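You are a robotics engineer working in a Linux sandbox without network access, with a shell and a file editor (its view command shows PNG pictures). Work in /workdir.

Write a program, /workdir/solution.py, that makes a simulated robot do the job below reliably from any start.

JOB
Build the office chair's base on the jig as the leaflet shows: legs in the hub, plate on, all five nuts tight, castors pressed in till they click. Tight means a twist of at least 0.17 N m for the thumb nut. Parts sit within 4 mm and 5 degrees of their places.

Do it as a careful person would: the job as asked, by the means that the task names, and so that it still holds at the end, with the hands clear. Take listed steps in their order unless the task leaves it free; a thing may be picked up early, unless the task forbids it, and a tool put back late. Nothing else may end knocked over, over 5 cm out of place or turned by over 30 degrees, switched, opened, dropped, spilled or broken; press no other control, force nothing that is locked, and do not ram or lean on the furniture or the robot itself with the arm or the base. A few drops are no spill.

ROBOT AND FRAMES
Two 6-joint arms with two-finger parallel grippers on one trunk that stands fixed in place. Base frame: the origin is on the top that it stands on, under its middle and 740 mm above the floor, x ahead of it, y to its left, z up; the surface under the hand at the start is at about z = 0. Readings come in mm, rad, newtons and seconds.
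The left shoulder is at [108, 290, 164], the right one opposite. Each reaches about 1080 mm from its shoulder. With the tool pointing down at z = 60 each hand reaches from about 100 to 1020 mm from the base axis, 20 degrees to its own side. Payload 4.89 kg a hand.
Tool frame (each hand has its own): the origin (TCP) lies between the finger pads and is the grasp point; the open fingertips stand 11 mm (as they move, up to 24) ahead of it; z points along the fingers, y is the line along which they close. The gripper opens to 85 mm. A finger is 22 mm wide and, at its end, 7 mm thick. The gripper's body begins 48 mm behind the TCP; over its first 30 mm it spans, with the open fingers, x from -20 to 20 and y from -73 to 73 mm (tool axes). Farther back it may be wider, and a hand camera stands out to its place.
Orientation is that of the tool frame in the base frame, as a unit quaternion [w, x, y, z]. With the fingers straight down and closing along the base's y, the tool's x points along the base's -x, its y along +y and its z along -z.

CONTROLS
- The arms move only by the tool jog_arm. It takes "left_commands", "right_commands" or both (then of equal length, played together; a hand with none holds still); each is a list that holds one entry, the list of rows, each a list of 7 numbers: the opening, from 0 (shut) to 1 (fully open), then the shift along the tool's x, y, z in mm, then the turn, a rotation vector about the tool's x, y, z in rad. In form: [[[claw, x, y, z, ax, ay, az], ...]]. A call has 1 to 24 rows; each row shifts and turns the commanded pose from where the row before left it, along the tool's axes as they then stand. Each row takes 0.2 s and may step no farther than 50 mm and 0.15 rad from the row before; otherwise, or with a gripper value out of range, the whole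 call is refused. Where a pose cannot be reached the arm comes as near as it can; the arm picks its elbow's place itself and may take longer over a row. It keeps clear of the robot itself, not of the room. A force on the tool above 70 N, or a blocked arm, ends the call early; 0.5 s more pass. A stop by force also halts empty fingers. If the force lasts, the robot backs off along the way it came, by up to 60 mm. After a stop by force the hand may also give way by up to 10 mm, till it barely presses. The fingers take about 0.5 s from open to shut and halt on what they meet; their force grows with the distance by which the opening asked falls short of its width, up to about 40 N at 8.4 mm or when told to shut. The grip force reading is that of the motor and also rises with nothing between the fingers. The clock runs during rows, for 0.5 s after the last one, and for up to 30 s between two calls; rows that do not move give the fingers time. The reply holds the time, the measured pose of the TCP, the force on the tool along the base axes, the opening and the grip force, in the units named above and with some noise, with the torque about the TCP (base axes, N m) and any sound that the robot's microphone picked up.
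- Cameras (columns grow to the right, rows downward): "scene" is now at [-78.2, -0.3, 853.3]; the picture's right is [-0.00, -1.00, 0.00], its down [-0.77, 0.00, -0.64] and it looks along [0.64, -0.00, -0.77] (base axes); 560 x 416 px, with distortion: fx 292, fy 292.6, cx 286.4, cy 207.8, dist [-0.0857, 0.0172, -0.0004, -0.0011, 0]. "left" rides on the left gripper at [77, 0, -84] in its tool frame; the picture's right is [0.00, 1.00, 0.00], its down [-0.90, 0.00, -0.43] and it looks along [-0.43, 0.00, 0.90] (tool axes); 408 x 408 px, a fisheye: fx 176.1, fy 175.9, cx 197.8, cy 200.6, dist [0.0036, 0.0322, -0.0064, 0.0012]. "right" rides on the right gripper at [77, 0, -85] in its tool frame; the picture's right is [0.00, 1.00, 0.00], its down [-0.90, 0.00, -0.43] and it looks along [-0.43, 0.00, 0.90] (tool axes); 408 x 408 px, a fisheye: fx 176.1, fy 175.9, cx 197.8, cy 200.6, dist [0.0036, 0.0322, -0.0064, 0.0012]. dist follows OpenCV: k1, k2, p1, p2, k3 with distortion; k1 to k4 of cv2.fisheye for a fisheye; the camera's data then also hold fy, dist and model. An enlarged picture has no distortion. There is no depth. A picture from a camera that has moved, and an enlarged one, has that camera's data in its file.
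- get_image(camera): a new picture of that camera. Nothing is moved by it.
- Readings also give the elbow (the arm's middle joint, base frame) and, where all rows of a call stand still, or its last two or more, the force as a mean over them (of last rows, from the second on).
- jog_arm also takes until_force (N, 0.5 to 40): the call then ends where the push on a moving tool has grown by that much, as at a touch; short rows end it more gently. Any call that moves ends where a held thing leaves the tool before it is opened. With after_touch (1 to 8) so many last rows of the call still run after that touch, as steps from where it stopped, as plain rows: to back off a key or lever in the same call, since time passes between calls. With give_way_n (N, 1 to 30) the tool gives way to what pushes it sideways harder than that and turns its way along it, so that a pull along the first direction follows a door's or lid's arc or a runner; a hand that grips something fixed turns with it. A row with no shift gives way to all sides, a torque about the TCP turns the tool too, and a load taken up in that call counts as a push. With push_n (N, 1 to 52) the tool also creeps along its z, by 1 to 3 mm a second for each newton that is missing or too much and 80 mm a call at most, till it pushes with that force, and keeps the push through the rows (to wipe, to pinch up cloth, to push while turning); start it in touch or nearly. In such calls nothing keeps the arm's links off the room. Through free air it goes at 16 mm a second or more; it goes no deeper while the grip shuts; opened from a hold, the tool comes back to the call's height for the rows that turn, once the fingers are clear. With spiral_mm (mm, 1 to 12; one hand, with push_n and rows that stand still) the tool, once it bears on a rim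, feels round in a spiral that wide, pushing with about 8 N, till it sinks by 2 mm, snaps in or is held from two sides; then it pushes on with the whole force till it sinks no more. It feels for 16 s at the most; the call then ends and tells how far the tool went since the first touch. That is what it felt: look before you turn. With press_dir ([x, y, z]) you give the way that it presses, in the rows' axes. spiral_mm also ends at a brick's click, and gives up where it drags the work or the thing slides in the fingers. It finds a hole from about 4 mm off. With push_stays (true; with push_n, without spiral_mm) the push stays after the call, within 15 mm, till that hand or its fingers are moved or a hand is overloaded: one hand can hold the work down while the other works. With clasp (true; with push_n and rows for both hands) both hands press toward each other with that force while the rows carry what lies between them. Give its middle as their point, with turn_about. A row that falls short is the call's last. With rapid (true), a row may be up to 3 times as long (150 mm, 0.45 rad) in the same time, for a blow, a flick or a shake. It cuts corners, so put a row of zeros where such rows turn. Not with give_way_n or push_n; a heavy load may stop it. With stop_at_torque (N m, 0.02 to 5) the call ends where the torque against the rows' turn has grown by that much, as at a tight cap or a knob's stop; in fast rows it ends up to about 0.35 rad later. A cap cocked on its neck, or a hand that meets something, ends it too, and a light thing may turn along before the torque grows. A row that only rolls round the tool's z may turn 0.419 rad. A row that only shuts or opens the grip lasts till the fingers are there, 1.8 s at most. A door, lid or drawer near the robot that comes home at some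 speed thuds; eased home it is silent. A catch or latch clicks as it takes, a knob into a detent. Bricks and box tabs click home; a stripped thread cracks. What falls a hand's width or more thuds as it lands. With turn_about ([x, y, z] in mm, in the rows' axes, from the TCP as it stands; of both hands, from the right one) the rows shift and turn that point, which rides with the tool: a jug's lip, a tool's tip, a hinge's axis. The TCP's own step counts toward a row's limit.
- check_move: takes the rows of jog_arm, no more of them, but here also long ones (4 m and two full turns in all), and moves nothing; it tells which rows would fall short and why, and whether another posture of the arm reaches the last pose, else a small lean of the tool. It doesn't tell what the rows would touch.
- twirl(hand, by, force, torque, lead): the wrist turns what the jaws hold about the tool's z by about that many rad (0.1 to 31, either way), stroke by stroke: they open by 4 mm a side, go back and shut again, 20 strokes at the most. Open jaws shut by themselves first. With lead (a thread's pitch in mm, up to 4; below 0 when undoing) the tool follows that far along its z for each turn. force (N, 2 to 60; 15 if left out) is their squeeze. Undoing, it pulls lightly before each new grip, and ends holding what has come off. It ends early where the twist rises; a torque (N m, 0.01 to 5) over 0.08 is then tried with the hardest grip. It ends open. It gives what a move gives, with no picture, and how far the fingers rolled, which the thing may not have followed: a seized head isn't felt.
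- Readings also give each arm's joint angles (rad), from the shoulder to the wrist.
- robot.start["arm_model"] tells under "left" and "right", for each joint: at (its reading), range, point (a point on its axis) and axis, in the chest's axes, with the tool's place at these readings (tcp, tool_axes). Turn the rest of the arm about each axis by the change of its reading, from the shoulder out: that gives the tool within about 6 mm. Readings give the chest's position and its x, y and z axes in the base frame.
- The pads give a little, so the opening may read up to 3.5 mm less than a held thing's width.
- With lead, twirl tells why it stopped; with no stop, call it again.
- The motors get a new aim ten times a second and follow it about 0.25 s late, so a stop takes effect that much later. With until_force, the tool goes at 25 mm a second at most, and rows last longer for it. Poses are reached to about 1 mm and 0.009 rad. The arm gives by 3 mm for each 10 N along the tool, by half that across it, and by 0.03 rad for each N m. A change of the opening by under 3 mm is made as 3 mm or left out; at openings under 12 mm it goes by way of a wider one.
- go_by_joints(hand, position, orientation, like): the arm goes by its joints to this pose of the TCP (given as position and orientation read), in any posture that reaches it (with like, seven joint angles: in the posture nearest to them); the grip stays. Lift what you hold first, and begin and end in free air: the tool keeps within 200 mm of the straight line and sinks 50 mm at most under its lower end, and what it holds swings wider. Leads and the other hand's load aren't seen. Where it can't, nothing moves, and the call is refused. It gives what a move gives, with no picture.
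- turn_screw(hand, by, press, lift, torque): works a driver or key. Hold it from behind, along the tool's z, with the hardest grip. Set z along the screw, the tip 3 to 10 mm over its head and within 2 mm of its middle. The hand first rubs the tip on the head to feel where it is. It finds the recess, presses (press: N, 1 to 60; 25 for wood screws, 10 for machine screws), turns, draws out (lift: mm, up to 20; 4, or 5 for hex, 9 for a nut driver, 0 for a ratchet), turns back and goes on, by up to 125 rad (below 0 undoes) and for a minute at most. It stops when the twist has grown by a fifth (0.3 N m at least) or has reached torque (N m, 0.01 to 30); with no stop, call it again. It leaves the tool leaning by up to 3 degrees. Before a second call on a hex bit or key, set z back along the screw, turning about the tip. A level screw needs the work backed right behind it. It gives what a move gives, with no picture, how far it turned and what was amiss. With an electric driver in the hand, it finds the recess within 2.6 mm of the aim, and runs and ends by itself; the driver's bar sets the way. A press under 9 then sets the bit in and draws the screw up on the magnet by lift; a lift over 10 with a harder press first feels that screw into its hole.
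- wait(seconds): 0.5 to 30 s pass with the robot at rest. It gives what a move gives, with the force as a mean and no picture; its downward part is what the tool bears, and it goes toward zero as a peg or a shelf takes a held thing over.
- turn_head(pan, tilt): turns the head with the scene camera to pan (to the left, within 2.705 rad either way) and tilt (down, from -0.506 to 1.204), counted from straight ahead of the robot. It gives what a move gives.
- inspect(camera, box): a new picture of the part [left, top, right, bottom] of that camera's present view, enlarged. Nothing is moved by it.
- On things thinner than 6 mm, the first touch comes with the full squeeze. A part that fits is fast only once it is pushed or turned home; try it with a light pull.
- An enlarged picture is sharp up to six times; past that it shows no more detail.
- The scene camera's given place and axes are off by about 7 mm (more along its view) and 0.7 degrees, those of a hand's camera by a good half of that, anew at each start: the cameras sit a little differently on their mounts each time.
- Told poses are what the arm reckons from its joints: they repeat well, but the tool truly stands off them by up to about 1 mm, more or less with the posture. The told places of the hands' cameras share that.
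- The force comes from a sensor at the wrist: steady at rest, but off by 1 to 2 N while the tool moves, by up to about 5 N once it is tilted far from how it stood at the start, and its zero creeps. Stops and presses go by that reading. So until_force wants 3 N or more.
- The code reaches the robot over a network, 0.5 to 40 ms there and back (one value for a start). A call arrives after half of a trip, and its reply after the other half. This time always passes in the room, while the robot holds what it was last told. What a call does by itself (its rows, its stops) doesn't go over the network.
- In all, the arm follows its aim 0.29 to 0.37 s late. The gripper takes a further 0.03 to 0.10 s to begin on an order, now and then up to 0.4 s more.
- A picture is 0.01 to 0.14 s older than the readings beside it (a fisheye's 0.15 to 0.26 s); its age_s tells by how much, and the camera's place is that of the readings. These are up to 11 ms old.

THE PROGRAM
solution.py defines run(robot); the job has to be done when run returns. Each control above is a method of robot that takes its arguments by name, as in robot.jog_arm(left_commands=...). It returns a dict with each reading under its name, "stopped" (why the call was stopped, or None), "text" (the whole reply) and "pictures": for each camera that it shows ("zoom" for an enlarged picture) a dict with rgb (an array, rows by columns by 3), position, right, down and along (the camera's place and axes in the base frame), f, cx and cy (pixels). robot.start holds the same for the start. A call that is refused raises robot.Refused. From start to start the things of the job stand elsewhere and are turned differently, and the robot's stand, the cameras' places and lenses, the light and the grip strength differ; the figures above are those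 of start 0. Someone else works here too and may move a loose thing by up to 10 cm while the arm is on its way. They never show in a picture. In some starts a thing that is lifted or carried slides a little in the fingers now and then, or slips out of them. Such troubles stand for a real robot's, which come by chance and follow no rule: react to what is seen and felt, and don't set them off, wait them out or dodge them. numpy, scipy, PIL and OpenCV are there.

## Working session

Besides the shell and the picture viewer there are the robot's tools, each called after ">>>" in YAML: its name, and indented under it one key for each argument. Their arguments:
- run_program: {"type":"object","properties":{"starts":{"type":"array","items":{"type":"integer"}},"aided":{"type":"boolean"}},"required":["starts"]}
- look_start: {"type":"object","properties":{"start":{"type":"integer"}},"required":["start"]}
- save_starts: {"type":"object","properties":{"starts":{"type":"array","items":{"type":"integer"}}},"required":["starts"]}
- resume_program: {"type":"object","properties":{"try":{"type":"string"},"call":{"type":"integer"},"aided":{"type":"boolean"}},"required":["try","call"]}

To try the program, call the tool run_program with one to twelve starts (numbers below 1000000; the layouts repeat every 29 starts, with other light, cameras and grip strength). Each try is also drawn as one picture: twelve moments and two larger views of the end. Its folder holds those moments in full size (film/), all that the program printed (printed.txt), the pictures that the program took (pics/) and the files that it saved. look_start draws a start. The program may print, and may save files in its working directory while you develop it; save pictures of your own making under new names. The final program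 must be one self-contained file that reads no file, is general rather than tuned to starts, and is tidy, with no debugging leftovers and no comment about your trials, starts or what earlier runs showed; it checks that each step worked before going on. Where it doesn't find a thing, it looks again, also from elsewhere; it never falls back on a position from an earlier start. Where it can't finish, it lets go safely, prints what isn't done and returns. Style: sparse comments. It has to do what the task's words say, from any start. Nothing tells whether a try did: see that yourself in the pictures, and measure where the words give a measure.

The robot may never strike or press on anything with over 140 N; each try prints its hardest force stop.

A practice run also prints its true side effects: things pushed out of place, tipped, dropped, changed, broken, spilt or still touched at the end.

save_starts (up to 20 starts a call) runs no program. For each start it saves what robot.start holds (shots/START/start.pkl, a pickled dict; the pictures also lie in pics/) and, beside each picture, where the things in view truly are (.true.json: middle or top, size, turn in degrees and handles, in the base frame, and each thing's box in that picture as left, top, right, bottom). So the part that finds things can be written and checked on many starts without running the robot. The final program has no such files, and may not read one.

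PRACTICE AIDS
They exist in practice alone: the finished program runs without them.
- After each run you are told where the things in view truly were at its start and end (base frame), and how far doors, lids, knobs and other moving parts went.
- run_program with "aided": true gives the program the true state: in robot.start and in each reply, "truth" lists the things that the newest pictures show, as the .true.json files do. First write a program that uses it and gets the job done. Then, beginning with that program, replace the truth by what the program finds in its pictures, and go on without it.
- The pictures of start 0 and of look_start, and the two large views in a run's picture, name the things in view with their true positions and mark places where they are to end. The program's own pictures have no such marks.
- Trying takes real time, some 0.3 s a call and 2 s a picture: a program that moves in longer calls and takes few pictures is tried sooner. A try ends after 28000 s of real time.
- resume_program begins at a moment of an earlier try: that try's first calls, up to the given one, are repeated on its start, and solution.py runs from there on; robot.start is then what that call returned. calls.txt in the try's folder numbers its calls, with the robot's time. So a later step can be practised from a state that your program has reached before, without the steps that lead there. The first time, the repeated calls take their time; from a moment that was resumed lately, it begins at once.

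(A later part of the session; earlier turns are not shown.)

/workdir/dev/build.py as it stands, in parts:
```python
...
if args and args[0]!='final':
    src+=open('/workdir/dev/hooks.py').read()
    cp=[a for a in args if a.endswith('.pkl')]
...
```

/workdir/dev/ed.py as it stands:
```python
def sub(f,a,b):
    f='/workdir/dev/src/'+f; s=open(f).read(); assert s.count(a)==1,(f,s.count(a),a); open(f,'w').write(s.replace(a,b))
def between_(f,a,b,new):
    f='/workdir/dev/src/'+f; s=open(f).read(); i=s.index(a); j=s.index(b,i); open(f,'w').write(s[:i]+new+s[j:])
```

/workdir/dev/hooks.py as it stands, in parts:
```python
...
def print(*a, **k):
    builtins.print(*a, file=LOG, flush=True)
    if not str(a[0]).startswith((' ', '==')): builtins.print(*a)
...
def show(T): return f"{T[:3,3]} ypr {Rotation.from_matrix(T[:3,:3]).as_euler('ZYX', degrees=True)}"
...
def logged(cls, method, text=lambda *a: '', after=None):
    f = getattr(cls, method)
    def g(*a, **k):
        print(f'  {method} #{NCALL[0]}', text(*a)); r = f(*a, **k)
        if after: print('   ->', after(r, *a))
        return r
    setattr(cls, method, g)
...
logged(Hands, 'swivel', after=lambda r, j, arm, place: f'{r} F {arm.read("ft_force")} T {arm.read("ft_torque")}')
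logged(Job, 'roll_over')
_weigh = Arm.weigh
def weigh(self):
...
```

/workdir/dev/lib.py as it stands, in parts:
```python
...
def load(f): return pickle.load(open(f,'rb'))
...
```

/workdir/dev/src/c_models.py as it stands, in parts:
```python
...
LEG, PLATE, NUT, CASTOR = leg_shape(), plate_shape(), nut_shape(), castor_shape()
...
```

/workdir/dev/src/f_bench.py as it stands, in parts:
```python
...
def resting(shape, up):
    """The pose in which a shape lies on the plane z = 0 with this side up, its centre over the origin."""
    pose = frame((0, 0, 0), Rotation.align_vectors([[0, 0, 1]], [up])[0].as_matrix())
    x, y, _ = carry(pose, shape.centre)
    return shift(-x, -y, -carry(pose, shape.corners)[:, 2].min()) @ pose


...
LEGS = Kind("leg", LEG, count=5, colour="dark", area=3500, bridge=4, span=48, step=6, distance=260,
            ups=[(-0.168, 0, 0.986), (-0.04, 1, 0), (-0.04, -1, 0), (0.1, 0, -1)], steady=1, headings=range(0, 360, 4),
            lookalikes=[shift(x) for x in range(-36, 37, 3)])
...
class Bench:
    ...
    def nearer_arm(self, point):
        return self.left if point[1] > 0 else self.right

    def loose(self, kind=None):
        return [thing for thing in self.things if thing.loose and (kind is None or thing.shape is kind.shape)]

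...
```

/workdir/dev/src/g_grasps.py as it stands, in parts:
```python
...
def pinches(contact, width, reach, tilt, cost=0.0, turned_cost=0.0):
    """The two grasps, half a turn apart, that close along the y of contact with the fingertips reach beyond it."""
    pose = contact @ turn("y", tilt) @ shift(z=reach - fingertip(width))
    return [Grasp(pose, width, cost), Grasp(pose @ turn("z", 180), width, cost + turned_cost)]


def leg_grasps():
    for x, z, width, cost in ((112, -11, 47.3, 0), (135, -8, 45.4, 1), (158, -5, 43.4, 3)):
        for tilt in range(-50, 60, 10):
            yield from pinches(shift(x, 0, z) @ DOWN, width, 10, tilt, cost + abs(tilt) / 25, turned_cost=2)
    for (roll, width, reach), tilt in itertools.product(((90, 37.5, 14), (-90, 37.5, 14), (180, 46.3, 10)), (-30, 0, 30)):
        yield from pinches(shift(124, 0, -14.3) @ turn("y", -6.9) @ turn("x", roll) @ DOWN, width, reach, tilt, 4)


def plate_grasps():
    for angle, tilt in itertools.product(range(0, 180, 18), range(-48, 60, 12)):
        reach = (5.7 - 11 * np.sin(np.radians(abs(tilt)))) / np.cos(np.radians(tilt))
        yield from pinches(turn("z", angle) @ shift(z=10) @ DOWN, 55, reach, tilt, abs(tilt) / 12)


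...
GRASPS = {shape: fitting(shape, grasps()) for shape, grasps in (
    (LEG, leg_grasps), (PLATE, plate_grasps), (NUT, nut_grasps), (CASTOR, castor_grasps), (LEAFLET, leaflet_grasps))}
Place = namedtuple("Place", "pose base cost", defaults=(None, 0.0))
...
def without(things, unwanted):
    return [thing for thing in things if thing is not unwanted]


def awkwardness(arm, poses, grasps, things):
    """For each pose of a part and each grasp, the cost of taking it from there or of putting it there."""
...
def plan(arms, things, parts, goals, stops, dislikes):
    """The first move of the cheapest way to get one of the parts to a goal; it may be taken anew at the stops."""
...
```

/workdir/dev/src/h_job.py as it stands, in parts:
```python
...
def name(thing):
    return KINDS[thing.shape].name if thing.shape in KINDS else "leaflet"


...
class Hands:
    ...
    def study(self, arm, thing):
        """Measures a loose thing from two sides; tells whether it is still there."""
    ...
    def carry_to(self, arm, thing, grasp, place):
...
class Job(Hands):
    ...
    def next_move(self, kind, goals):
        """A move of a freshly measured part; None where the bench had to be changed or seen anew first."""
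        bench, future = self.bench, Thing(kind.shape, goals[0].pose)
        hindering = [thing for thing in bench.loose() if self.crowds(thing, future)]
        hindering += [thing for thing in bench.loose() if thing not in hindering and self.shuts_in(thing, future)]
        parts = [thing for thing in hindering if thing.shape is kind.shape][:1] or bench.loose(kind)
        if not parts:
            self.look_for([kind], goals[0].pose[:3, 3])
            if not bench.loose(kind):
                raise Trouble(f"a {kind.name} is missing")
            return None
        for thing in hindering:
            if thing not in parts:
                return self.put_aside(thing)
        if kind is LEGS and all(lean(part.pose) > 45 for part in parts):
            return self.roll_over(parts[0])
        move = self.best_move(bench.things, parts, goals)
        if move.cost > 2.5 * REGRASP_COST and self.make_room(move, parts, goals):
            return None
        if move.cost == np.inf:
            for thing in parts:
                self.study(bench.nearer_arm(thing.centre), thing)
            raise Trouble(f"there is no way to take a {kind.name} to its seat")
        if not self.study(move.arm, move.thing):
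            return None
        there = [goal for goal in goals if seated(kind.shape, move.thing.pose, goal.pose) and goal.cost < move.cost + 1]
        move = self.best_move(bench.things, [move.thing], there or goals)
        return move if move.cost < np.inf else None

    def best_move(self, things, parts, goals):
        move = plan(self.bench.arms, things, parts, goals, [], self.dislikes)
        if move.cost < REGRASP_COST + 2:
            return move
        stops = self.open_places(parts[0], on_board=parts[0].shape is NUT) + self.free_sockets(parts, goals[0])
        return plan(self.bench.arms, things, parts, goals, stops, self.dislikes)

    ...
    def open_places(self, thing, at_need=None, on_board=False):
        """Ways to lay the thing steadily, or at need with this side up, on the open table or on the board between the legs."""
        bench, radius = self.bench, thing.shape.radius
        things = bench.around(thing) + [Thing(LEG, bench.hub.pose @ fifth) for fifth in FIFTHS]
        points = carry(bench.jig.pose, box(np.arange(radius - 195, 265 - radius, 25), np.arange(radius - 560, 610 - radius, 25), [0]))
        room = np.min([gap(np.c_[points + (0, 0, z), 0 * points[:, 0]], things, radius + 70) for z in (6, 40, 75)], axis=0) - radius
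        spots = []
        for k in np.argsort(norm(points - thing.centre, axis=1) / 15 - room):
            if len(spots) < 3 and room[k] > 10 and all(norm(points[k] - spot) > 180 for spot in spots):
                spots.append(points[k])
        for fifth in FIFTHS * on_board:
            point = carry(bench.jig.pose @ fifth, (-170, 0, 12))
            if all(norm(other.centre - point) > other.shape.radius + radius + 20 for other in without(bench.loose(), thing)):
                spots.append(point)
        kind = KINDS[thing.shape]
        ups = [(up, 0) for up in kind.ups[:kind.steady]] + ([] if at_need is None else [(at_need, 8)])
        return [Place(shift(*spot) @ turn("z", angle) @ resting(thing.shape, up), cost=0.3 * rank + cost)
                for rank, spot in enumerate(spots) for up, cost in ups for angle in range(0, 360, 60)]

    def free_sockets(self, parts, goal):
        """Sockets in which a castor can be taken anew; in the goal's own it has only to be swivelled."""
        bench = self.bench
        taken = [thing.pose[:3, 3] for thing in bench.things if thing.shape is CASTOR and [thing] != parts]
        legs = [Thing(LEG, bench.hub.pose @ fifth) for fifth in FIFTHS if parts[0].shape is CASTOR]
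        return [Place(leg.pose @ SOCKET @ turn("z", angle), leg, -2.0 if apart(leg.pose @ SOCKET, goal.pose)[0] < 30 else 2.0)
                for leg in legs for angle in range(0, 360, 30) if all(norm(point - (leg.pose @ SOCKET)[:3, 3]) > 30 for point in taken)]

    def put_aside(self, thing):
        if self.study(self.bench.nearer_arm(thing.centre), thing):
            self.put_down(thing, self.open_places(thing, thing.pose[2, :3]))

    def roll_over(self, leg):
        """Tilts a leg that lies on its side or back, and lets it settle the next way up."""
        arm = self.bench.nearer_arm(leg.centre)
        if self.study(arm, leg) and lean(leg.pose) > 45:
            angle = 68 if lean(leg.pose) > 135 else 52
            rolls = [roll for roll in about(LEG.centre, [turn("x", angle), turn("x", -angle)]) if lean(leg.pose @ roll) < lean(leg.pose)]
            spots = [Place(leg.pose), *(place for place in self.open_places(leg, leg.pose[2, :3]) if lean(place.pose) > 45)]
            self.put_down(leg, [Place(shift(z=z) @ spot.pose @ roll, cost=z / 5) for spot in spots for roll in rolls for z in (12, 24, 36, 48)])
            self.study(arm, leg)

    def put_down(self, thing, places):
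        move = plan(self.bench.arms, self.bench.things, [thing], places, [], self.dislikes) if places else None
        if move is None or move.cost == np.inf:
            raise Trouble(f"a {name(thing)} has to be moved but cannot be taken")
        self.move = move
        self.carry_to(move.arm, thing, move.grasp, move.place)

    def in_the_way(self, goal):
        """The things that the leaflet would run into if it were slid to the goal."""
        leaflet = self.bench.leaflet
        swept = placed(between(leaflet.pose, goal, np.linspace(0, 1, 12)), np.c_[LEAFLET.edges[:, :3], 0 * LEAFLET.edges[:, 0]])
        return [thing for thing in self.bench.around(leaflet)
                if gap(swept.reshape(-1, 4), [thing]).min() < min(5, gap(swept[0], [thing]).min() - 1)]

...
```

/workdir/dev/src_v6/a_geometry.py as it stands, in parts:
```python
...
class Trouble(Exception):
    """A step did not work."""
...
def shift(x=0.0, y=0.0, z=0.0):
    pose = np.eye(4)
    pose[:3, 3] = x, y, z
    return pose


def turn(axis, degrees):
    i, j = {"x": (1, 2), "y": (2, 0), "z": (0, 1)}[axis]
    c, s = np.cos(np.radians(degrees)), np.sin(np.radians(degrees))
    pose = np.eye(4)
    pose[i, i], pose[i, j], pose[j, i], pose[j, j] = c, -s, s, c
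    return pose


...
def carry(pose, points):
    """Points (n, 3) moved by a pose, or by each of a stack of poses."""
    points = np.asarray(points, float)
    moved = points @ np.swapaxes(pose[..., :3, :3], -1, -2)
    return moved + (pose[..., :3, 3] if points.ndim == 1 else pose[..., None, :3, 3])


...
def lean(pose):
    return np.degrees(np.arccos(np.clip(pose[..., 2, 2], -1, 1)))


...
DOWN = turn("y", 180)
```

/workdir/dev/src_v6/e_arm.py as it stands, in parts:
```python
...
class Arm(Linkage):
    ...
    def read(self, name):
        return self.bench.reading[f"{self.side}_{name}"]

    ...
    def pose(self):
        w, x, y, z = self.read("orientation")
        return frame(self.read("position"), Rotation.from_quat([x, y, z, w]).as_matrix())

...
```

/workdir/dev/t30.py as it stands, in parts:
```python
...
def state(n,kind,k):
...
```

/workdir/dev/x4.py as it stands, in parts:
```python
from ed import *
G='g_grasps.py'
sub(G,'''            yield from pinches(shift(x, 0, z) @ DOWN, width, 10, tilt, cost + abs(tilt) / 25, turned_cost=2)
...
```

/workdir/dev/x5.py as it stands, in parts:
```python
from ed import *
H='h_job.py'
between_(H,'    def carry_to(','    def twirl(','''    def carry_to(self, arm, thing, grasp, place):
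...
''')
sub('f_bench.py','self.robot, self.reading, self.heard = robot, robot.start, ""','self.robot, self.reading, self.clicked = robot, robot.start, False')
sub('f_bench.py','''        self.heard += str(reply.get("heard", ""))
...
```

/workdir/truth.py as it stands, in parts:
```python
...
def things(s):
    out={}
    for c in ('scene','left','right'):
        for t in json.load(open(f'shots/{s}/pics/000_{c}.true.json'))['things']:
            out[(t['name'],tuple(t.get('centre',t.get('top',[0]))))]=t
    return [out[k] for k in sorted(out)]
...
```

```bash
cd /workdir/dev && python3 - <<'E'
from ed import *
sub('f_bench.py',"ups=[(-0.168, 0, 0.986), (-0.04, 1, 0), (-0.04, -1, 0), (0.1, 0, -1)], steady=1,","ups=[(-0.168, 0, 0.986), (1, 0, 0), (-0.04, 1, 0), (-0.04, -1, 0), (0.1, 0, -1)], steady=2,")
between_('g_grasps.py',"    for (roll, width, reach), tilt in itertools.product(((90","\n\ndef plate_grasps",'''    for x, z, thick, wide in ((124, -14.3, 37.5, 46.3), (158, -10.2, 34.5, 43.4)):
        for (roll, width), tilt in itertools.product(((90, thick), (-90, thick), (180, wide)), (-55, -45, -30, 0, 30, 45, 55)):
            yield from pinches(shift(x, 0, z) @ turn("y", -6.9) @ turn("x", roll) @ DOWN, width, 10, tilt, 1)
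''')
between_('h_job.py',"    def roll_over(self, leg):","    def put_down(","")
sub('h_job.py','''        if kind is LEGS and all(lean(part.pose) > 45 for part in parts):
            return self.roll_over(parts[0])
''','')
between_('h_job.py',"    def put_aside(self, thing):","    def in_the_way(",'''    def put_aside(self, thing):
        bench = self.bench
        if self.study(bench.nearer_arm(thing.centre), thing):
            places = self.open_places(thing, thing.pose[2, :3])
            move = plan(bench.arms, bench.things, [thing], places, [], self.dislikes) if places else None
            if move is None or move.cost == np.inf:
                raise Trouble(f"a {name(thing)} has to be moved but cannot be taken")
            self.move = move
            self.carry_to(move.arm, thing, move.grasp, move.place)

''')
between_('h_job.py',"        ups = [(up, 0) for up in kind.ups","    def free_sockets",'''        rests = [resting(thing.shape, up) for up in kind.ups[:kind.steady]]
        rests = [(rest, (carry(rest, thing.shape.centre)[2] / 60) ** 2) for rest in rests]
        if at_need is not None:
            rests.append((resting(thing.shape, at_need), 8))
        return [Place(shift(*spot) @ turn("z", angle) @ rest, cost=0.3 * rank + cost)
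                for rank, spot in enumerate(spots) for rest, cost in rests for angle in range(0, 360, 60)]

''')
s=open('hooks.py').read().replace("logged(Job, 'roll_over')\n",""); open('hooks.py','w').write(s)
E
cat t30.py; python3 -c "
from lib import *
for g in GRASPS[LEG][55:]: print(g.width, show(g.pose))" | head -70
```

```text
# Monte Carlo of fallen parts
exec(open('t16.py').read().replace("__name__=='__main__'","False"))
import io,contextlib as cl
def state(n,kind,k):
    j=Dry(n); b=j.bench; H=b.hub.pose; order=[LEGS,PLATES,NUTS,CASTORS]; steps=list(j.steps)
    first={LEGS:0,PLATES:5,NUTS:6,CASTORS:11}[kind]
    for i,st in enumerate(steps[:first+k]):
        kk=LEGS if i<5 else PLATES if i<6 else NUTS if i<11 else CASTORS
        t=b.loose(kk)[0]; t.loose=False
        t.pose=H if kk is PLATES else H@st[2]@(np.eye(4) if kk is LEGS else STUD@shift(z=3) if kk is NUTS else SOCKET)
    for t in b.loose():
        if any(j.crowds(t,o) for o in b.things if not o.loose and o.shape in KINDS): t.pose=j.open_places(t)[0].pose
    return j,steps[first+k]
def fallen(j,kind,r,up,xy):
    b=j.bench; t=b.loose(kind)[0]; P=shift(*carry(b.jig.pose,(*xy,0)))@turn('z',r.uniform(0,360))@resting(kind.shape,up)
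    others=without(b.things,t)
    for z in (65,12,0):
        Q=shift(z=z)@P; sk=placed(Q,kind.shape.skin()); low=sk[sk[:,2]<z+3]
        if np.mean(gap(low,others)<3)>(0.8 if z!=12 else 0.1):
            if gap(sk,others).min()>-1 and gap(placed(shift(z=2)@Q,kind.shape.skin()),others).min()>-1: t.pose=Q; return t
            return None
UPS={NUTS:[(0,0,1),(0,0,-1),(1,0,0)],CASTORS:[(0,1,0),(0,-1,0),(-.71,0,.71),(-.71,0,.71),(1,0,.05)],LEGS:LEGS.ups,PLATES:[(0,0,1)]}
if __name__=='__main__':
  kind={'nut':NUTS,'castor':CASTORS,'leg':LEGS,'plate':PLATES}[sys.argv[1]]; r=np.random.default_rng(int(sys.argv[3]) if sys.argv[3:] else 0); done=0; bad=0
  while done<int(sys.argv[2]):
    n=int(r.integers(18)); k=int(r.integers(kind.count)) if kind is not NUTS and kind is not CASTORS else 4
    j,st=state(n,kind,k); up=UPS[kind][r.integers(len(UPS[kind]))]
    xy=r.normal(0,130,2) if kind is NUTS and r.random()<.6 else (r.uniform(-300,280),r.uniform(-600,600) if kind is not LEGS else r.uniform(-500,0))
    t=fallen(j,kind,r,up,xy)
    if t is None: continue
    P=t.pose
    if kind is LEGS:
        for o in j.bench.loose(kind):
            if o is not t: j.bench.things.remove(o)
    done+=1; t0=time.time(); out=io.StringIO()
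    with cl.redirect_stdout(out): ok=j.attempt(*st)
    bad+=not ok
    print('ok ' if ok else 'BAD',n,k,np.round(xy),'z%.0f'%carry(P,kind.shape.centre)[2],up,'yaw %.0f'%heading(P),' '.join(j.log),out.getvalue().strip()[:70],f'{time.time()-t0:.0f}s',flush=True)
    if not ok: pickle.dump((n,k,P),open(f'/tmp/bad_{sys.argv[1]}_{done}.pkl','wb'))
  print(bad,'of',done)
37.5 [113.07  -7.71 -15.62] ypr [124.8    3.95  84.34]
37.5 [113.07  -7.71 -15.62] ypr [-55.2   -3.95 -84.34]
37.5 [114.56  -9.51 -15.44] ypr [134.79   4.87  85.11]
37.5 [114.56  -9.51 -15.44] ypr [-45.21  -4.87 -85.11]
37.5 [117.33 -11.64 -15.11] ypr [149.82   5.97  86.54]
37.5 [117.33 -11.64 -15.11] ypr [-30.18  -5.97 -86.54]
37.5 [124.   -13.45 -14.3 ] ypr [180.    6.9  90. ]
37.5 [124.   -13.45 -14.3 ] ypr [  0.   -6.9 -90. ]
37.5 [130.67 -11.64 -13.49] ypr [-149.82    5.97   93.46]
37.5 [130.67 -11.64 -13.49] ypr [ 30.18  -5.97 -93.46]
37.5 [133.44  -9.51 -13.16] ypr [-134.79    4.87   94.89]
37.5 [113.07   7.71 -15.62] ypr [-124.8     3.95  -84.34]
37.5 [113.07   7.71 -15.62] ypr [55.2  -3.95 84.34]
37.5 [114.56   9.51 -15.44] ypr [-134.79    4.87  -85.11]
37.5 [114.56   9.51 -15.44] ypr [45.21 -4.87 85.11]
37.5 [117.33  11.64 -15.11] ypr [-149.82    5.97  -86.54]
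37.5 [117.33  11.64 -15.11] ypr [30.18 -5.97 86.54]
37.5 [124.    13.45 -14.3 ] ypr [-180.     6.9  -90. ]
37.5 [124.    13.45 -14.3 ] ypr [ 0.  -6.9 90. ]
37.5 [130.67  11.64 -13.49] ypr [149.82   5.97 -93.46]
37.5 [130.67  11.64 -13.49] ypr [-30.18  -5.97  93.46]
37.5 [133.44   9.51 -13.16] ypr [134.79   4.87 -94.89]
46.3 [114.95  -0.   -22.42] ypr [180.  -48.1   0. ]
46.3 [114.95  -0.   -22.42] ypr [-0.  48.1 -0. ]
46.3 [116.5   -0.   -23.87] ypr [180.  -38.1   0. ]
46.3 [116.5   -0.   -23.87] ypr [-0.  38.1 -0. ]
46.3 [119.23  -0.   -25.48] ypr [180.  -23.1   0. ]
46.3 [119.23  -0.   -25.48] ypr [-0.  23.1 -0. ]
46.3 [125.46  -0.   -26.37] ypr [180.    6.9   0. ]
46.3 [125.46  -0.   -26.37] ypr [-0.  -6.9 -0. ]
46.3 [131.3   -0.   -24.02] ypr [180.   36.9   0. ]
46.3 [131.3   -0.   -24.02] ypr [ -0.  -36.9  -0. ]
46.3 [133.57  -0.   -21.8 ] ypr [180.   51.9   0. ]
34.5 [148.31  -9.76 -11.37] ypr [-45.21  -4.87 -85.11]
34.5 [151.15 -11.95 -11.03] ypr [149.82   5.97  86.54]
34.5 [151.15 -11.95 -11.03] ypr [-30.18  -5.97 -86.54]
34.5 [158.  -13.8 -10.2] ypr [180.    6.9  90. ]
34.5 [158.  -13.8 -10.2] ypr [  0.   -6.9 -90. ]
34.5 [164.85 -11.95  -9.37] ypr [-149.82    5.97   93.46]
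34.5 [164.85 -11.95  -9.37] ypr [ 30.18  -5.97 -93.46]
34.5 [167.69  -9.76  -9.03] ypr [-134.79    4.87   94.89]
34.5 [167.69  -9.76  -9.03] ypr [ 45.21  -4.87 -94.89]
34.5 [148.31   9.76 -11.37] ypr [45.21 -4.87 85.11]
34.5 [151.15  11.95 -11.03] ypr [-149.82    5.97  -86.54]
34.5 [151.15  11.95 -11.03] ypr [30.18 -5.97 86.54]
34.5 [158.   13.8 -10.2] ypr [-180.     6.9  -90. ]
34.5 [158.   13.8 -10.2] ypr [ 0.  -6.9 90. ]
34.5 [164.85  11.95  -9.37] ypr [149.82   5.97 -93.46]
34.5 [164.85  11.95  -9.37] ypr [-30.18  -5.97  93.46]
34.5 [167.69   9.76  -9.03] ypr [134.79   4.87 -94.89]
34.5 [167.69   9.76  -9.03] ypr [-45.21  -4.87  94.89]
43.4 [150.21  -0.   -20.13] ypr [-0.  38.1 -0. ]
43.4 [153.05  -0.   -21.81] ypr [180.  -23.1   0. ]
43.4 [153.05  -0.   -21.81] ypr [-0.  23.1 -0. ]
43.4 [159.52  -0.   -22.73] ypr [180.    6.9   0. ]
43.4 [159.52  -0.   -22.73] ypr [-0.  -6.9 -0. ]
43.4 [165.58  -0.   -20.3 ] ypr [180.   36.9   0. ]
43.4 [165.58  -0.   -20.3 ] ypr [ -0.  -36.9  -0. ]
43.4 [167.93  -0.   -17.99] ypr [180.   51.9   0. ]
```

```bash
cd /workdir/dev && python3 - <<'E'
from ed import *
between_('g_grasps.py',"    for x, z, thick, wide in","\n\ndef plate_grasps",'''    for (roll, width), tilt in itertools.product(((90, 37.5), (-90, 37.5), (180, 46.3)), (-55, -45, -30, 0, 30, 45)):
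        yield from pinches(shift(124, 0, -14.3) @ turn("y", -6.9) @ turn("x", roll) @ DOWN, width, 10, tilt, 1)
''')
E
sed -i 's/LEGS:LEGS.ups,/LEGS:[LEGS.ups[k] for k in (0,2,3,4)],/' t30.py; cat t16.py; (timeout 550 python3 t30.py leg 20 1 > /tmp/a.txt &  timeout 550 python3 t30.py leg 20 2 > /tmp/b.txt; wait); cut -c1-200 /tmp/a.txt /tmp/b.txt
```

```text
# offline dry run of the planner on true layouts
exec(open('lib.py').read().replace('__file__','"lib.py"'))
print({name(Thing(s,None)):len(g) for s,g in GRASPS.items()})
SEED=int(os.environ.get('SEED',0))
class Dry(Job):
    def __init__(s,n):
        Job.__init__(s,FakeRobot(n)); s.bench=true_bench(n); s.leaflet_home=s.bench.leaflet.pose; s.steps.pop(0); s.log=[]; r=np.random.default_rng(n+SEED)
        for t in s.bench.loose(CASTORS):
            if abs(t.pose[2,1])>.9 and r.random()<.5: t.pose=t.pose@shift(*CASTOR.centre)@turn('x',180)@shift(*-CASTOR.centre)
    def study(s,arm,thing):
        if thing.shape is LEG:
            up=max(LEGS.ups,key=lambda u:np.dot(u,thing.pose[2,:3])); thing.pose=shift(*thing.centre[:2])@turn('z',heading(thing.pose))@resting(LEG,up) if np.dot(up,thing.pose[2,:3])<.98 and lean(thing.pose)>15 else thing.pose
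        return True
    def take(s,arm,thing,grasp):
        arm.load,arm.hold,arm.grasp=thing,inv(grasp.pose),grasp; arm.let_go=lambda: setattr(arm,'load',None); s.log.append(f'{arm.side[0].upper()}{name(thing)[:2]}{s.move.cost:.0f}')
    def lift(s,arm): pass
    def swivel(s,arm,place):
        arm.aim=arm.load.pose@inv(arm.hold); arm.jog=lambda *a,**k: None; arm.bench.reading[arm.side+'_gripper_width']=arm.grasp.width
        r=Job.swivel(s,arm,place)
        if r: arm.load.pose=place.pose; s.log[-1]+='~'
        return r
    def set_down(s,arm,place): arm.load.pose=place.pose; s.log[-1]+='>table'
    def insert(s,arm,place):
        if place.cost: s.log[-1]+={-2:'>own',2:'>OTHER',40:'(SWIVEL)'}[place.cost]
        arm.load.pose=place.pose
    def press_home(s,arm): return True
    def glance(s,arm,thing,slack=None): return True
    def tighten(s,nut,seat):
        g=[g for g in GRASPS[NUT] if lean(g.pose)>179 and g.cost<1]
        c=min(awkwardness(a,[nut.pose],g,without(s.bench.things,nut)).min() for a in s.bench.arms)
        if c>2: s.log.append(f'twirl{c:.0f}')
    def slide_leaflet(s,goal):
        b=s.bench; c=plan(b.arms,b.things,[b.leaflet],[Place(goal)],[],Counter())
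        s.log.append(f'LEAF{(goal-s.leaflet_home)[0,3]:.0f},{(goal-s.leaflet_home)[1,3]:.0f}[{c.arm.side[0]}{c.cost:.0f}]'); b.leaflet.pose=goal
    def recover(s): pass
ATTEMPTS=1
if __name__=='__main__':
  for n in map(int,sys.argv[1:]) if sys.argv[1:] else range(18):
    j=Dry(n); t0=time.time()
    for st in j.steps:
        ok=j.attempt(*st); j.log.append('|')
        if not ok: break
    j.move_leaflet(j.leaflet_home) if apart(j.leaflet_home,j.bench.leaflet.pose)[0]>15 else 0
    print(n,true_hub(n)[:2],' '.join(j.log),f'{time.time()-t0:.0f}s',flush=True)
{'leg': 88, 'clamp plate': 180, 'thumb nut': 240, 'castor': 366, 'leaflet': 54}
ok  17 4 [ 180. -295.] z22 (-0.04, 1, 0) yaw -160 Rle41>table Rle24>table Rle4  1s
BAD 4 0 [ 258. -138.] z34 (0.1, 0, -1) yaw 15  leg 1: there is no way to take a leg to its seat 1s
BAD 16 1 [ 263. -242.] z22 (-0.04, -1, 0) yaw 39 Rca3>table leg 2: there is no way to take a leg to its seat 1s
BAD 2 2 [ 150. -193.] z34 (-0.04, -1, 0) yaw -32  leg 3: there is no way to take a leg to its seat 1s
BAD 6 0 [196. -69.] z34 (-0.04, 1, 0) yaw -42 Lca3>table leg 1: there is no way to take a leg to its seat 0s
BAD 4 3 [-137. -392.] z22 (-0.04, 1, 0) yaw -128  leg 4: there is no way to take a leg to its seat 1s
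BAD 15 4 [ 259. -425.] z22 (0.1, 0, -1) yaw -6  leg 5: there is no way to take a leg to its seat 1s
BAD 6 4 [  42. -488.] z22 (0.1, 0, -1) yaw 62  leg 5: there is no way to take a leg to its seat 1s
ok  13 3 [-205. -312.] z22 (0.1, 0, -1) yaw -66 Lth0>table Lth0>table LEAF0,120[r3] Rle59>table Rle41>table Rle23>table Rle6  5s
BAD 0 3 [ -70. -497.] z22 (-0.04, -1, 0) yaw 92  leg 4: there is no way to take a leg to its seat 1s
ok  3 2 [-239. -183.] z34 (-0.04, 1, 0) yaw 139 LEAF-25,120[l2] LEAF-25,160[l1] Rle36>table Rle12>table Rle0  7s
ok  13 4 [-151. -463.] z18 (-0.168, 0, 0.986) yaw 93 LEAF0,40[r3] Rle1  1s
BAD 4 4 [ 105. -436.] z22 (0.1, 0, -1) yaw -45  leg 5: there is no way to take a leg to its seat 1s
ok  1 2 [ -36. -207.] z34 (-0.04, 1, 0) yaw -55 LEAF0,160[r6] Rle33>table Rle14>table Rle0  3s
ok  11 3 [ -88. -276.] z22 (-0.04, -1, 0) yaw 130 Rle24>table Rle6  1s
BAD 12 3 [ 232. -155.] z34 (-0.04, -1, 0) yaw 178  leg 4: there is no way to take a leg to its seat 1s
ok  14 4 [ 260. -299.] z18 (-0.168, 0, 0.986) yaw 106 Rle0  0s
BAD 11 4 [ 125. -406.] z22 (0.1, 0, -1) yaw -39  leg 5: there is no way to take a leg to its seat 1s
ok  2 4 [ 188. -305.] z18 (-0.168, 0, 0.986) yaw -9 Rle0  0s
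BAD 0 3 [   2. -346.] z22 (0.1, 0, -1) yaw -38  leg 4: there is no way to take a leg to its seat 1s
12 of 20
{'leg': 88, 'clamp plate': 180, 'thumb nut': 240, 'castor': 366, 'leaflet': 54}
BAD 5 4 [-191. -472.] z22 (-0.04, -1, 0) yaw 97  leg 5: there is no way to take a leg to its seat 1s
BAD 3 3 [-213. -284.] z22 (-0.04, 1, 0) yaw -117  leg 4: there is no way to take a leg to its seat 1s
BAD 10 3 [-239. -399.] z22 (-0.04, -1, 0) yaw -44  leg 4: there is no way to take a leg to its seat 1s
ok  1 2 [ 193. -178.] z34 (-0.04, -1, 0) yaw 144 LEAF0,160[r6] Rle36>table Rle18>table Rle0  2s
BAD 11 1 [-175. -450.] z22 (0.1, 0, -1) yaw -166  leg 2: there is no way to take a leg to its seat 1s
ok  17 1 [-200. -409.] z18 (-0.168, 0, 0.986) yaw -143 Rle0  0s
ok  14 3 [  58. -247.] z30 (-0.168, 0, 0.986) yaw -13 Lle1  0s
BAD 9 4 [-115. -475.] z22 (-0.04, 1, 0) yaw 143  leg 5: there is no way to take a leg to its seat 0s
BAD 8 4 [   4. -497.] z22 (-0.04, 1, 0) yaw 56  leg 5: there is no way to take a leg to its seat 1s
BAD 7 3 [ 258. -470.] z22 (0.1, 0, -1) yaw -105  leg 4: there is no way to take a leg to its seat 0s
ok  17 2 [-263. -408.] z22 (0.1, 0, -1) yaw -16 LEAF0,160[l1] Rle51>table Rle32>table Rle14>table Rle0  4s
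BAD 15 4 [ 160. -297.] z22 (0.1, 0, -1) yaw 171  leg 5: there is no way to take a leg to its seat 1s
BAD 9 1 [ 261. -478.] z22 (-0.04, -1, 0) yaw -45  leg 2: there is no way to take a leg to its seat 1s
BAD 4 0 [ 247. -378.] z22 (0.1, 0, -1) yaw 51  leg 1: there is no way to take a leg to its seat 1s
BAD 10 1 [-250. -265.] z22 (-0.04, 1, 0) yaw -146  leg 2: there is no way to take a leg to its seat 1s
BAD 12 2 [102. -54.] z34 (-0.04, -1, 0) yaw 85  leg 3: there is no way to take a leg to its seat 1s
BAD 7 0 [ 264. -366.] z22 (-0.04, -1, 0) yaw 91  leg 1: there is no way to take a leg to its seat 0s
ok  4 3 [-235. -402.] z22 (-0.04, 1, 0) yaw 26 Rle27>table Lle8  1s
BAD 15 4 [ 258. -493.] z22 (0.1, 0, -1) yaw 104  leg 5: there is no way to take a leg to its seat 0s
BAD 12 3 [-143. -143.] z34 (-0.04, -1, 0) yaw 83  leg 4: there is no way to take a leg to its seat 1s
15 of 20
```

```bash
cd /workdir/dev && cat > t34.py <<'E'
exec(open('t30.py').read().replace("__name__=='__main__'","False"))
import glob
for f in sys.argv[1:]:
    n,k,P=pickle.load(open(f,'rb')); j,st=state(n,LEGS,k); b=j.bench
    t=b.loose(LEGS)[0]; t.pose=P
    for o in b.loose(LEGS):
        if o is not t: b.things.remove(o)
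    G=GRASPS[LEG]; th=without(b.things,t); places=j.open_places(t)
    print(f,n,k,show(P),'hub',b.hub.pose[:2,3],'spots',{tuple(carry(p.pose,LEG.centre)[:2].round()) for p in places})
    stand=[p for p in places if p.pose[2,0]>.9]
    for a in b.arms:
        tk=awkwardness(a,[P],G,th)[0]; pt=awkwardness(a,[p.pose for p in stand],G,th).min(0) if stand else tk*np.inf
        print(' ',a.side,'take',[(i,round(c)) for i,c in enumerate(tk) if c<np.inf],'\n     stand',[(i,round(c)) for i,c in enumerate(pt) if c<np.inf])
E
timeout 300 python3 t30.py leg 20 1 > /tmp/a.txt; python3 t34.py /tmp/bad_leg_20.pkl /tmp/bad_leg_13.pkl /tmp/bad_leg_8.pkl /tmp/bad_leg_6.pkl /tmp/bad_leg_10.pkl /tmp/bad_leg_4.pkl
```

```text
{'leg': 88, 'clamp plate': 180, 'thumb nut': 240, 'castor': 366, 'leaflet': 54}Traceback (most recent call last):
  File "/workdir/dev/t34.py", line 1, in <module>
    exec(open('t30.py').read().replace("__name__=='__main__'","False"))
    ~~~~^^^^^^^^^^^^^^^^^^^^^^^^^^^^^^^^^^^^^^^^^^^^^^^^^^^^^^^^^^^^^^^
  File "<string>", line 2, in <module>
  File "<string>", line 38, in <module>
ValueError: invalid literal for int() with base 10: '/tmp/bad_leg_20.pkl'
```

```bash
cd /workdir/dev && sed -i "1s/.*/__name__='x'; exec(open('t30.py').read())/" t34.py && python3 t34.py /tmp/bad_leg_20.pkl /tmp/bad_leg_13.pkl /tmp/bad_leg_8.pkl /tmp/bad_leg_6.pkl /tmp/bad_leg_10.pkl /tmp/bad_leg_4.pkl
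```

```text
{'leg': 88, 'clamp plate': 180, 'thumb nut': 240, 'castor': 366, 'leaflet': 54}
/tmp/bad_leg_20.pkl 0 3 [ 546.13 -157.06   -2.82] ypr [-37.6   -5.71 180.  ] hub [665.  95.] spots {(np.float64(666.0), np.float64(-344.0))}
  left take [(81, 1)] 
     stand [(36, 2), (54, 2), (87, 1)]
  right take [(81, 1), (82, 1), (83, 0), (84, 0), (85, 2), (86, 2)] 
     stand [(14, 5), (15, 3), (16, 3), (17, 2), (32, 5), (33, 3), (34, 3), (35, 2), (36, 2), (50, 5), (51, 3), (52, 2), (53, 2), (54, 2), (63, 2), (64, 2), (65, 1), (74, 2), (75, 2), (76, 1), (85, 2), (86, 2), (87, 1)]
/tmp/bad_leg_13.pkl 4 4 [ 710.63 -333.2    -2.82] ypr [-44.55  -5.71 180.  ] hub [715.  -5.] spots {(np.float64(716.0), np.float64(-444.0))}
  left take [] 
     stand []
  right take [(81, 1), (82, 1), (83, 0), (84, 0)] 
     stand [(16, 2), (17, 2), (34, 2), (35, 2), (36, 2), (52, 2), (53, 2), (54, 2), (63, 2), (64, 2), (65, 1), (74, 2), (75, 2), (76, 1), (85, 2), (86, 2), (87, 1)]
/tmp/bad_leg_8.pkl 6 4 [ 736.06 -628.55   -2.82] ypr [ 62.45  -5.71 180.  ] hub [765.  -5.] spots {(np.float64(891.0), np.float64(-444.0))}
  left take [] 
     stand []
  right take [(85, 1), (86, 1), (87, 1)] 
     stand [(16, 2), (17, 2), (34, 2), (35, 2), (36, 2), (52, 2), (53, 2), (54, 2), (74, 10), (75, 10), (76, 1), (85, 2), (86, 2), (87, 1)]
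/tmp/bad_leg_6.pkl 4 3 [ 665.53 -269.14   27.9 ] ypr [-127.55    2.29   90.  ] hub [715.  -5.] spots {(np.float64(641.0), np.float64(-419.0)), (np.float64(841.0), np.float64(-444.0))}
  left take [] 
     stand [(36, 4)]
  right take [(66, 7), (67, 2), (68, 1), (69, 1), (70, 0), (71, 0), (72, 0), (73, 0)] 
     stand [(14, 5), (15, 3), (16, 2), (17, 2), (32, 5), (33, 3), (34, 2), (35, 2), (36, 2), (50, 5), (51, 3), (52, 2), (53, 2), (54, 2), (63, 2), (64, 2), (65, 1), (74, 2), (75, 2), (76, 1), (85, 2), (86, 2), (87, 1)]
/tmp/bad_leg_10.pkl 0 3 [ 591.65 -557.05   27.9 ] ypr [ 92.21   2.29 -90.  ] hub [665.  95.] spots {(np.float64(591.0), np.float64(-344.0)), (np.float64(791.0), np.float64(-344.0))}
  left take [] 
     stand [(17, 4), (63, 3), (64, 3), (65, 1), (76, 1)]
  right take [(63, 1), (64, 1), (65, 1)] 
     stand [(14, 5), (15, 3), (16, 2), (17, 2), (32, 5), (33, 3), (34, 2), (35, 2), (36, 2), (50, 5), (51, 3), (52, 2), (53, 2), (54, 2), (63, 2), (64, 2), (65, 1), (74, 2), (75, 2), (76, 1), (85, 2), (86, 2), (87, 1)]
/tmp/bad_leg_4.pkl 2 2 [639.21 -58.61  39.9 ] ypr [-32.06   2.29 -90.  ] hub [615.  45.] spots {(np.float64(616.0), np.float64(-394.0))}
  left take [(59, 2)] 
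     stand []
  right take [(59, 2), (60, 2), (61, 0), (62, 0), (63, 17), (64, 18)] 
     stand [(14, 6), (15, 4), (16, 3), (17, 2), (32, 5), (33, 3), (34, 3), (35, 2), (36, 2), (50, 5), (51, 3), (52, 3), (53, 2), (54, 2), (63, 2), (64, 2), (65, 1), (74, 2), (75, 2), (76, 1), (85, 2), (86, 2), (87, 1)]
```

```bash
cd /workdir/dev && cat >> t34.py <<'E'
    goal=Place(b.hub.pose@st[2],b.hub); m=j.best_move(b.things,[t],[goal]); print('   cost',m.cost, 'without leaflet', j.best_move(without(b.things,b.leaflet),[t],[goal]).cost)
    print('   goal',[(i,round(c)) for i,c in enumerate(awkwardness(b.right,[goal.pose],G,th)[0]) if c<np.inf])
    up=[p for p in places if lean(p.pose)<15]; print('   upright',[(i,round(c)) for i,c in enumerate(awkwardness(b.right,[p.pose for p in up],G,th).min(0)) if c<np.inf])
E
python3 t34.py /tmp/bad_leg_20.pkl /tmp/bad_leg_6.pkl /tmp/bad_leg_10.pkl | grep -v "take\|stand"
```

```text
{'leg': 88, 'clamp plate': 180, 'thumb nut': 240, 'castor': 366, 'leaflet': 54}
/tmp/bad_leg_20.pkl 0 3 [ 546.13 -157.06   -2.82] ypr [-37.6   -5.71 180.  ] hub [665.  95.] spots {(np.float64(666.0), np.float64(-344.0))}
   cost inf without leaflet inf
   goal [(5, 1), (7, 0), (9, 0), (11, 0), (13, 0), (15, 0), (23, 1), (25, 0), (27, 0), (29, 0), (31, 0), (33, 0), (39, 1), (41, 1), (43, 0), (45, 0), (47, 0), (49, 0), (51, 0)]
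   upright [(0, 1), (1, 1), (2, 1), (3, 1), (4, 0), (5, 0), (6, 0), (7, 0), (8, 0), (9, 0), (12, 0), (13, 0), (14, 1), (15, 1), (16, 1), (17, 2), (18, 1), (19, 1), (20, 1), (21, 1), (22, 0), (23, 0), (24, 0), (25, 0), (26, 1), (27, 1), (28, 0), (29, 0), (30, 0), (31, 0), (32, 1), (33, 1), (34, 1), (35, 1), (36, 2), (37, 1), (38, 1), (39, 1), (40, 0), (41, 0), (42, 0), (43, 0), (46, 0), (47, 0), (48, 0), (49, 0), (50, 1), (51, 1), (52, 1), (53, 1), (54, 2)]
/tmp/bad_leg_6.pkl 4 3 [ 665.53 -269.14   27.9 ] ypr [-127.55    2.29   90.  ] hub [715.  -5.] spots {(np.float64(641.0), np.float64(-419.0)), (np.float64(841.0), np.float64(-444.0))}
   cost inf without leaflet inf
   goal [(4, 4), (5, 1), (6, 3), (7, 0), (8, 3), (9, 0), (10, 3), (11, 0), (12, 2), (13, 0), (14, 3), (15, 0), (21, 1), (22, 4), (23, 1), (24, 3), (25, 0), (26, 3), (27, 0), (28, 2), (29, 0), (30, 2), (31, 0), (32, 2), (33, 0), (39, 1), (40, 4), (41, 1), (42, 3), (43, 0), (44, 3), (45, 0), (46, 2), (47, 0), (48, 2), (49, 0), (50, 2), (51, 0)]
   upright [(0, 1), (1, 1), (2, 1), (3, 1), (4, 0), (5, 0), (6, 0), (7, 0), (8, 0), (9, 0), (10, 0), (11, 0), (12, 0), (13, 0), (14, 1), (15, 1), (16, 1), (17, 2), (18, 1), (19, 1), (20, 1), (21, 1), (22, 0), (23, 0), (24, 0), (25, 0), (26, 0), (27, 0), (28, 0), (29, 0), (30, 0), (31, 0), (32, 1), (33, 1), (34, 1), (35, 1), (36, 2), (37, 1), (38, 1), (39, 1), (40, 0), (41, 0), (42, 0), (43, 0), (44, 0), (45, 0), (46, 0), (47, 0), (48, 0), (49, 0), (50, 1), (51, 1), (52, 1), (53, 1), (54, 2)]
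/tmp/bad_leg_10.pkl 0 3 [ 591.65 -557.05   27.9 ] ypr [ 92.21   2.29 -90.  ] hub [665.  95.] spots {(np.float64(591.0), np.float64(-344.0)), (np.float64(791.0), np.float64(-344.0))}
   cost inf without leaflet inf
   goal [(5, 1), (7, 0), (9, 0), (11, 0), (13, 0), (15, 0), (23, 1), (25, 0), (27, 0), (29, 0), (31, 0), (33, 0), (39, 1), (41, 1), (43, 0), (45, 0), (47, 0), (49, 0), (51, 0)]
   upright [(0, 1), (1, 1), (2, 1), (3, 1), (4, 0), (5, 0), (6, 0), (7, 0), (8, 0), (9, 0), (12, 0), (13, 0), (14, 1), (15, 1), (16, 1), (17, 2), (18, 1), (19, 1), (20, 1), (21, 1), (22, 0), (23, 0), (24, 0), (25, 0), (26, 0), (27, 0), (28, 0), (29, 0), (30, 0), (31, 0), (32, 1), (33, 1), (34, 1), (35, 1), (36, 2), (37, 1), (38, 1), (39, 1), (40, 0), (41, 0), (42, 0), (43, 0), (46, 0), (47, 0), (48, 0), (49, 0), (50, 1), (51, 1), (52, 1), (53, 1), (54, 2)]
```

```bash
cd /workdir/dev && cat >> t34.py <<'E'
    for p,row in zip(stand,awkwardness(b.right,[p.pose for p in stand],G,th)): print('    >',p.pose[:2,3].round(),p.cost,[i for i,c in enumerate(row) if c<np.inf])
E
python3 t34.py /tmp/bad_leg_20.pkl /tmp/bad_leg_10.pkl | grep  ">"
```

```text
    > [ 657. -344.] 3.741000694444445 [74, 75, 76]
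    > [ 662. -352.] 3.741000694444445 [85, 86, 87]
    > [ 671. -352.] 3.741000694444445 [65, 85, 86, 87]
    > [ 675. -344.] 3.741000694444445 [63, 64, 65]
    > [ 671. -336.] 3.741000694444445 [14, 15, 16, 17, 32, 33, 34, 35, 36, 50, 51, 52, 53, 54]
    > [ 662. -336.] 3.741000694444445 [17, 36, 52, 53, 54, 75, 76]
    > [ 582. -344.] 3.741000694444445 [74, 75, 76]
    > [ 587. -352.] 3.741000694444445 [85, 86, 87]
    > [ 596. -352.] 3.741000694444445 [63, 64, 65, 85, 86, 87]
    > [ 600. -344.] 3.741000694444445 [63, 64, 65]
    > [ 596. -336.] 3.741000694444445 [14, 15, 16, 17, 32, 33, 34, 35, 36, 50, 51, 52, 53, 54]
    > [ 587. -336.] 3.741000694444445 [17, 36, 52, 53, 54, 75, 76]
    > [ 782. -344.] 4.041000694444445 [74, 75, 76]
    > [ 787. -352.] 4.041000694444445 [87]
    > [ 796. -352.] 4.041000694444445 [85, 86, 87]
    > [ 800. -344.] 4.041000694444445 [63, 64, 65]
    > [ 796. -336.] 4.041000694444445 []
    > [ 787. -336.] 4.041000694444445 [16, 17, 34, 35, 36, 52, 53, 54]
```

```bash
cd /workdir/dev && python3 - <<'E'
from ed import *
sub('g_grasps.py','''width, 10, tilt, 1)


def plate_grasps''','''width, 10, tilt, 1)
    yield from pinches(shift(245, 0, 4) @ DOWN, 35.6, 12, 90, 1)


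def plate_grasps''')
E
python3 -c "
from lib import *
for g in GRASPS[LEG][-3:]: print(g.width, show(g.pose), g.pose[:3,2])"; (timeout 550 python3 t30.py leg 20 1 > /tmp/a.txt &  timeout 550 python3 t30.py leg 20 2 > /tmp/b.txt; wait); cut -c1-200 /tmp/a.txt /tmp/b.txt
```

```text
46.3 [133.57  -0.   -21.8 ] ypr [180.   51.9   0. ] [-0.79  0.    0.62]
35.6 [256.68   0.     4.  ] ypr [  0. -90.   0.] [-1.  0. -0.]
35.6 [256.68   0.     4.  ] ypr [-180.   90.    0.] [-1.  0. -0.]
{'leg': 90, 'clamp plate': 180, 'thumb nut': 240, 'castor': 366, 'leaflet': 54}
ok  17 4 [ 180. -295.] z22 (-0.04, 1, 0) yaw -160 Rle39>table Rle22>table Rle4  1s
BAD 4 0 [ 258. -138.] z34 (0.1, 0, -1) yaw 15  leg 1: there is no way to take a leg to its seat 1s
BAD 16 1 [ 263. -242.] z22 (-0.04, -1, 0) yaw 39 Rca3>table leg 2: there is no way to take a leg to its seat 1s
ok  2 2 [ 150. -193.] z34 (-0.04, -1, 0) yaw -32 Lth1>table LEAF0,40[l2] Rle45>table Rle28>table Rle12>table Rle1  4s
BAD 6 0 [196. -69.] z34 (-0.04, 1, 0) yaw -42 Lca3>table leg 1: there is no way to take a leg to its seat 1s
BAD 4 3 [-137. -392.] z22 (-0.04, 1, 0) yaw -128  leg 4: there is no way to take a leg to its seat 1s
BAD 15 4 [ 259. -425.] z22 (0.1, 0, -1) yaw -6  leg 5: there is no way to take a leg to its seat 1s
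BAD 6 4 [  42. -488.] z22 (0.1, 0, -1) yaw 62  leg 5: there is no way to take a leg to its seat 1s
BAD 13 3 [-205. -312.] z22 (0.1, 0, -1) yaw -66  leg 4: a leg has to be moved but cannot be taken 2s
BAD 0 3 [ -70. -497.] z22 (-0.04, -1, 0) yaw 92  leg 4: there is no way to take a leg to its seat 5s
ok  3 2 [-239. -183.] z34 (-0.04, 1, 0) yaw 139 LEAF-25,120[l2] LEAF-25,160[l1] Rle36>table Rle12>table Rle0  8s
ok  13 4 [-151. -463.] z18 (-0.168, 0, 0.986) yaw 93 LEAF0,40[r3] Rle1  1s
BAD 4 4 [ 105. -436.] z22 (0.1, 0, -1) yaw -45  leg 5: there is no way to take a leg to its seat 1s
ok  1 2 [ -36. -207.] z34 (-0.04, 1, 0) yaw -55 LEAF0,160[r6] Rle33>table Rle14>table Rle0  3s
ok  11 3 [ -88. -276.] z22 (-0.04, -1, 0) yaw 130 Rle24>table Rle6  1s
ok  12 3 [ 232. -155.] z34 (-0.04, -1, 0) yaw 178 Lth0>table LEAF0,120[r1] Rle44>table Rle27>table Rle12>table Rle1  4s
ok  14 4 [ 260. -299.] z18 (-0.168, 0, 0.986) yaw 106 Rle0  0s
BAD 11 4 [ 125. -406.] z22 (0.1, 0, -1) yaw -39  leg 5: there is no way to take a leg to its seat 1s
ok  2 4 [ 188. -305.] z18 (-0.168, 0, 0.986) yaw -9 Rle0  0s
BAD 0 3 [   2. -346.] z22 (0.1, 0, -1) yaw -38  leg 4: there is no way to take a leg to its seat 1s
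11 of 20
{'leg': 90, 'clamp plate': 180, 'thumb nut': 240, 'castor': 366, 'leaflet': 54}
BAD 5 4 [-191. -472.] z22 (-0.04, -1, 0) yaw 97  leg 5: there is no way to take a leg to its seat 1s
BAD 3 3 [-213. -284.] z22 (-0.04, 1, 0) yaw -117  leg 4: there is no way to take a leg to its seat 1s
BAD 10 3 [-239. -399.] z22 (-0.04, -1, 0) yaw -44  leg 4: there is no way to take a leg to its seat 1s
ok  1 2 [ 193. -178.] z34 (-0.04, -1, 0) yaw 144 LEAF0,160[r6] Rle36>table Rle18>table Rle0  3s
BAD 11 1 [-175. -450.] z22 (0.1, 0, -1) yaw -166  leg 2: there is no way to take a leg to its seat 1s
ok  17 1 [-200. -409.] z18 (-0.168, 0, 0.986) yaw -143 Rle0  0s
ok  14 3 [  58. -247.] z30 (-0.168, 0, 0.986) yaw -13 Lle1  0s
BAD 9 4 [-115. -475.] z22 (-0.04, 1, 0) yaw 143  leg 5: there is no way to take a leg to its seat 0s
ok  8 4 [   4. -497.] z22 (-0.04, 1, 0) yaw 56 Rle39>table Rle20>table Rle6  1s
BAD 7 3 [ 258. -470.] z22 (0.1, 0, -1) yaw -105  leg 4: there is no way to take a leg to its seat 0s
ok  17 2 [-263. -408.] z22 (0.1, 0, -1) yaw -16 Rle46>table Rle26>table Rle12>table Rle1  2s
ok  15 4 [ 160. -297.] z22 (0.1, 0, -1) yaw 171 LEAF0,40[l3] Rle39>table Rle22>table Rle4  2s
BAD 9 1 [ 261. -478.] z22 (-0.04, -1, 0) yaw -45  leg 2: there is no way to take a leg to its seat 1s
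BAD 4 0 [ 247. -378.] z22 (0.1, 0, -1) yaw 51  leg 1: there is no way to take a leg to its seat 1s
BAD 10 1 [-250. -265.] z22 (-0.04, 1, 0) yaw -146  leg 2: there is no way to take a leg to its seat 1s
BAD 12 2 [102. -54.] z34 (-0.04, -1, 0) yaw 85  leg 3: there is no way to take a leg to its seat 1s
BAD 7 0 [ 264. -366.] z22 (-0.04, -1, 0) yaw 91  leg 1: there is no way to take a leg to its seat 0s
ok  4 3 [-235. -402.] z22 (-0.04, 1, 0) yaw 26 Rle27>table Lle8  1s
ok  15 4 [ 258. -493.] z22 (0.1, 0, -1) yaw 104 LEAF0,40[l3] Rle39>table Rle22>table Rle4  2s
ok  12 3 [-143. -143.] z34 (-0.04, -1, 0) yaw 83 Lth0>table LEAF0,120[r1] Rle48>table Rle27>table Rle12>table Rle1  4s
11 of 20<sys>:0: UserWarning: Gimbal lock detected. Setting third angle to zero since it is not possible to uniquely determine all angles.
```

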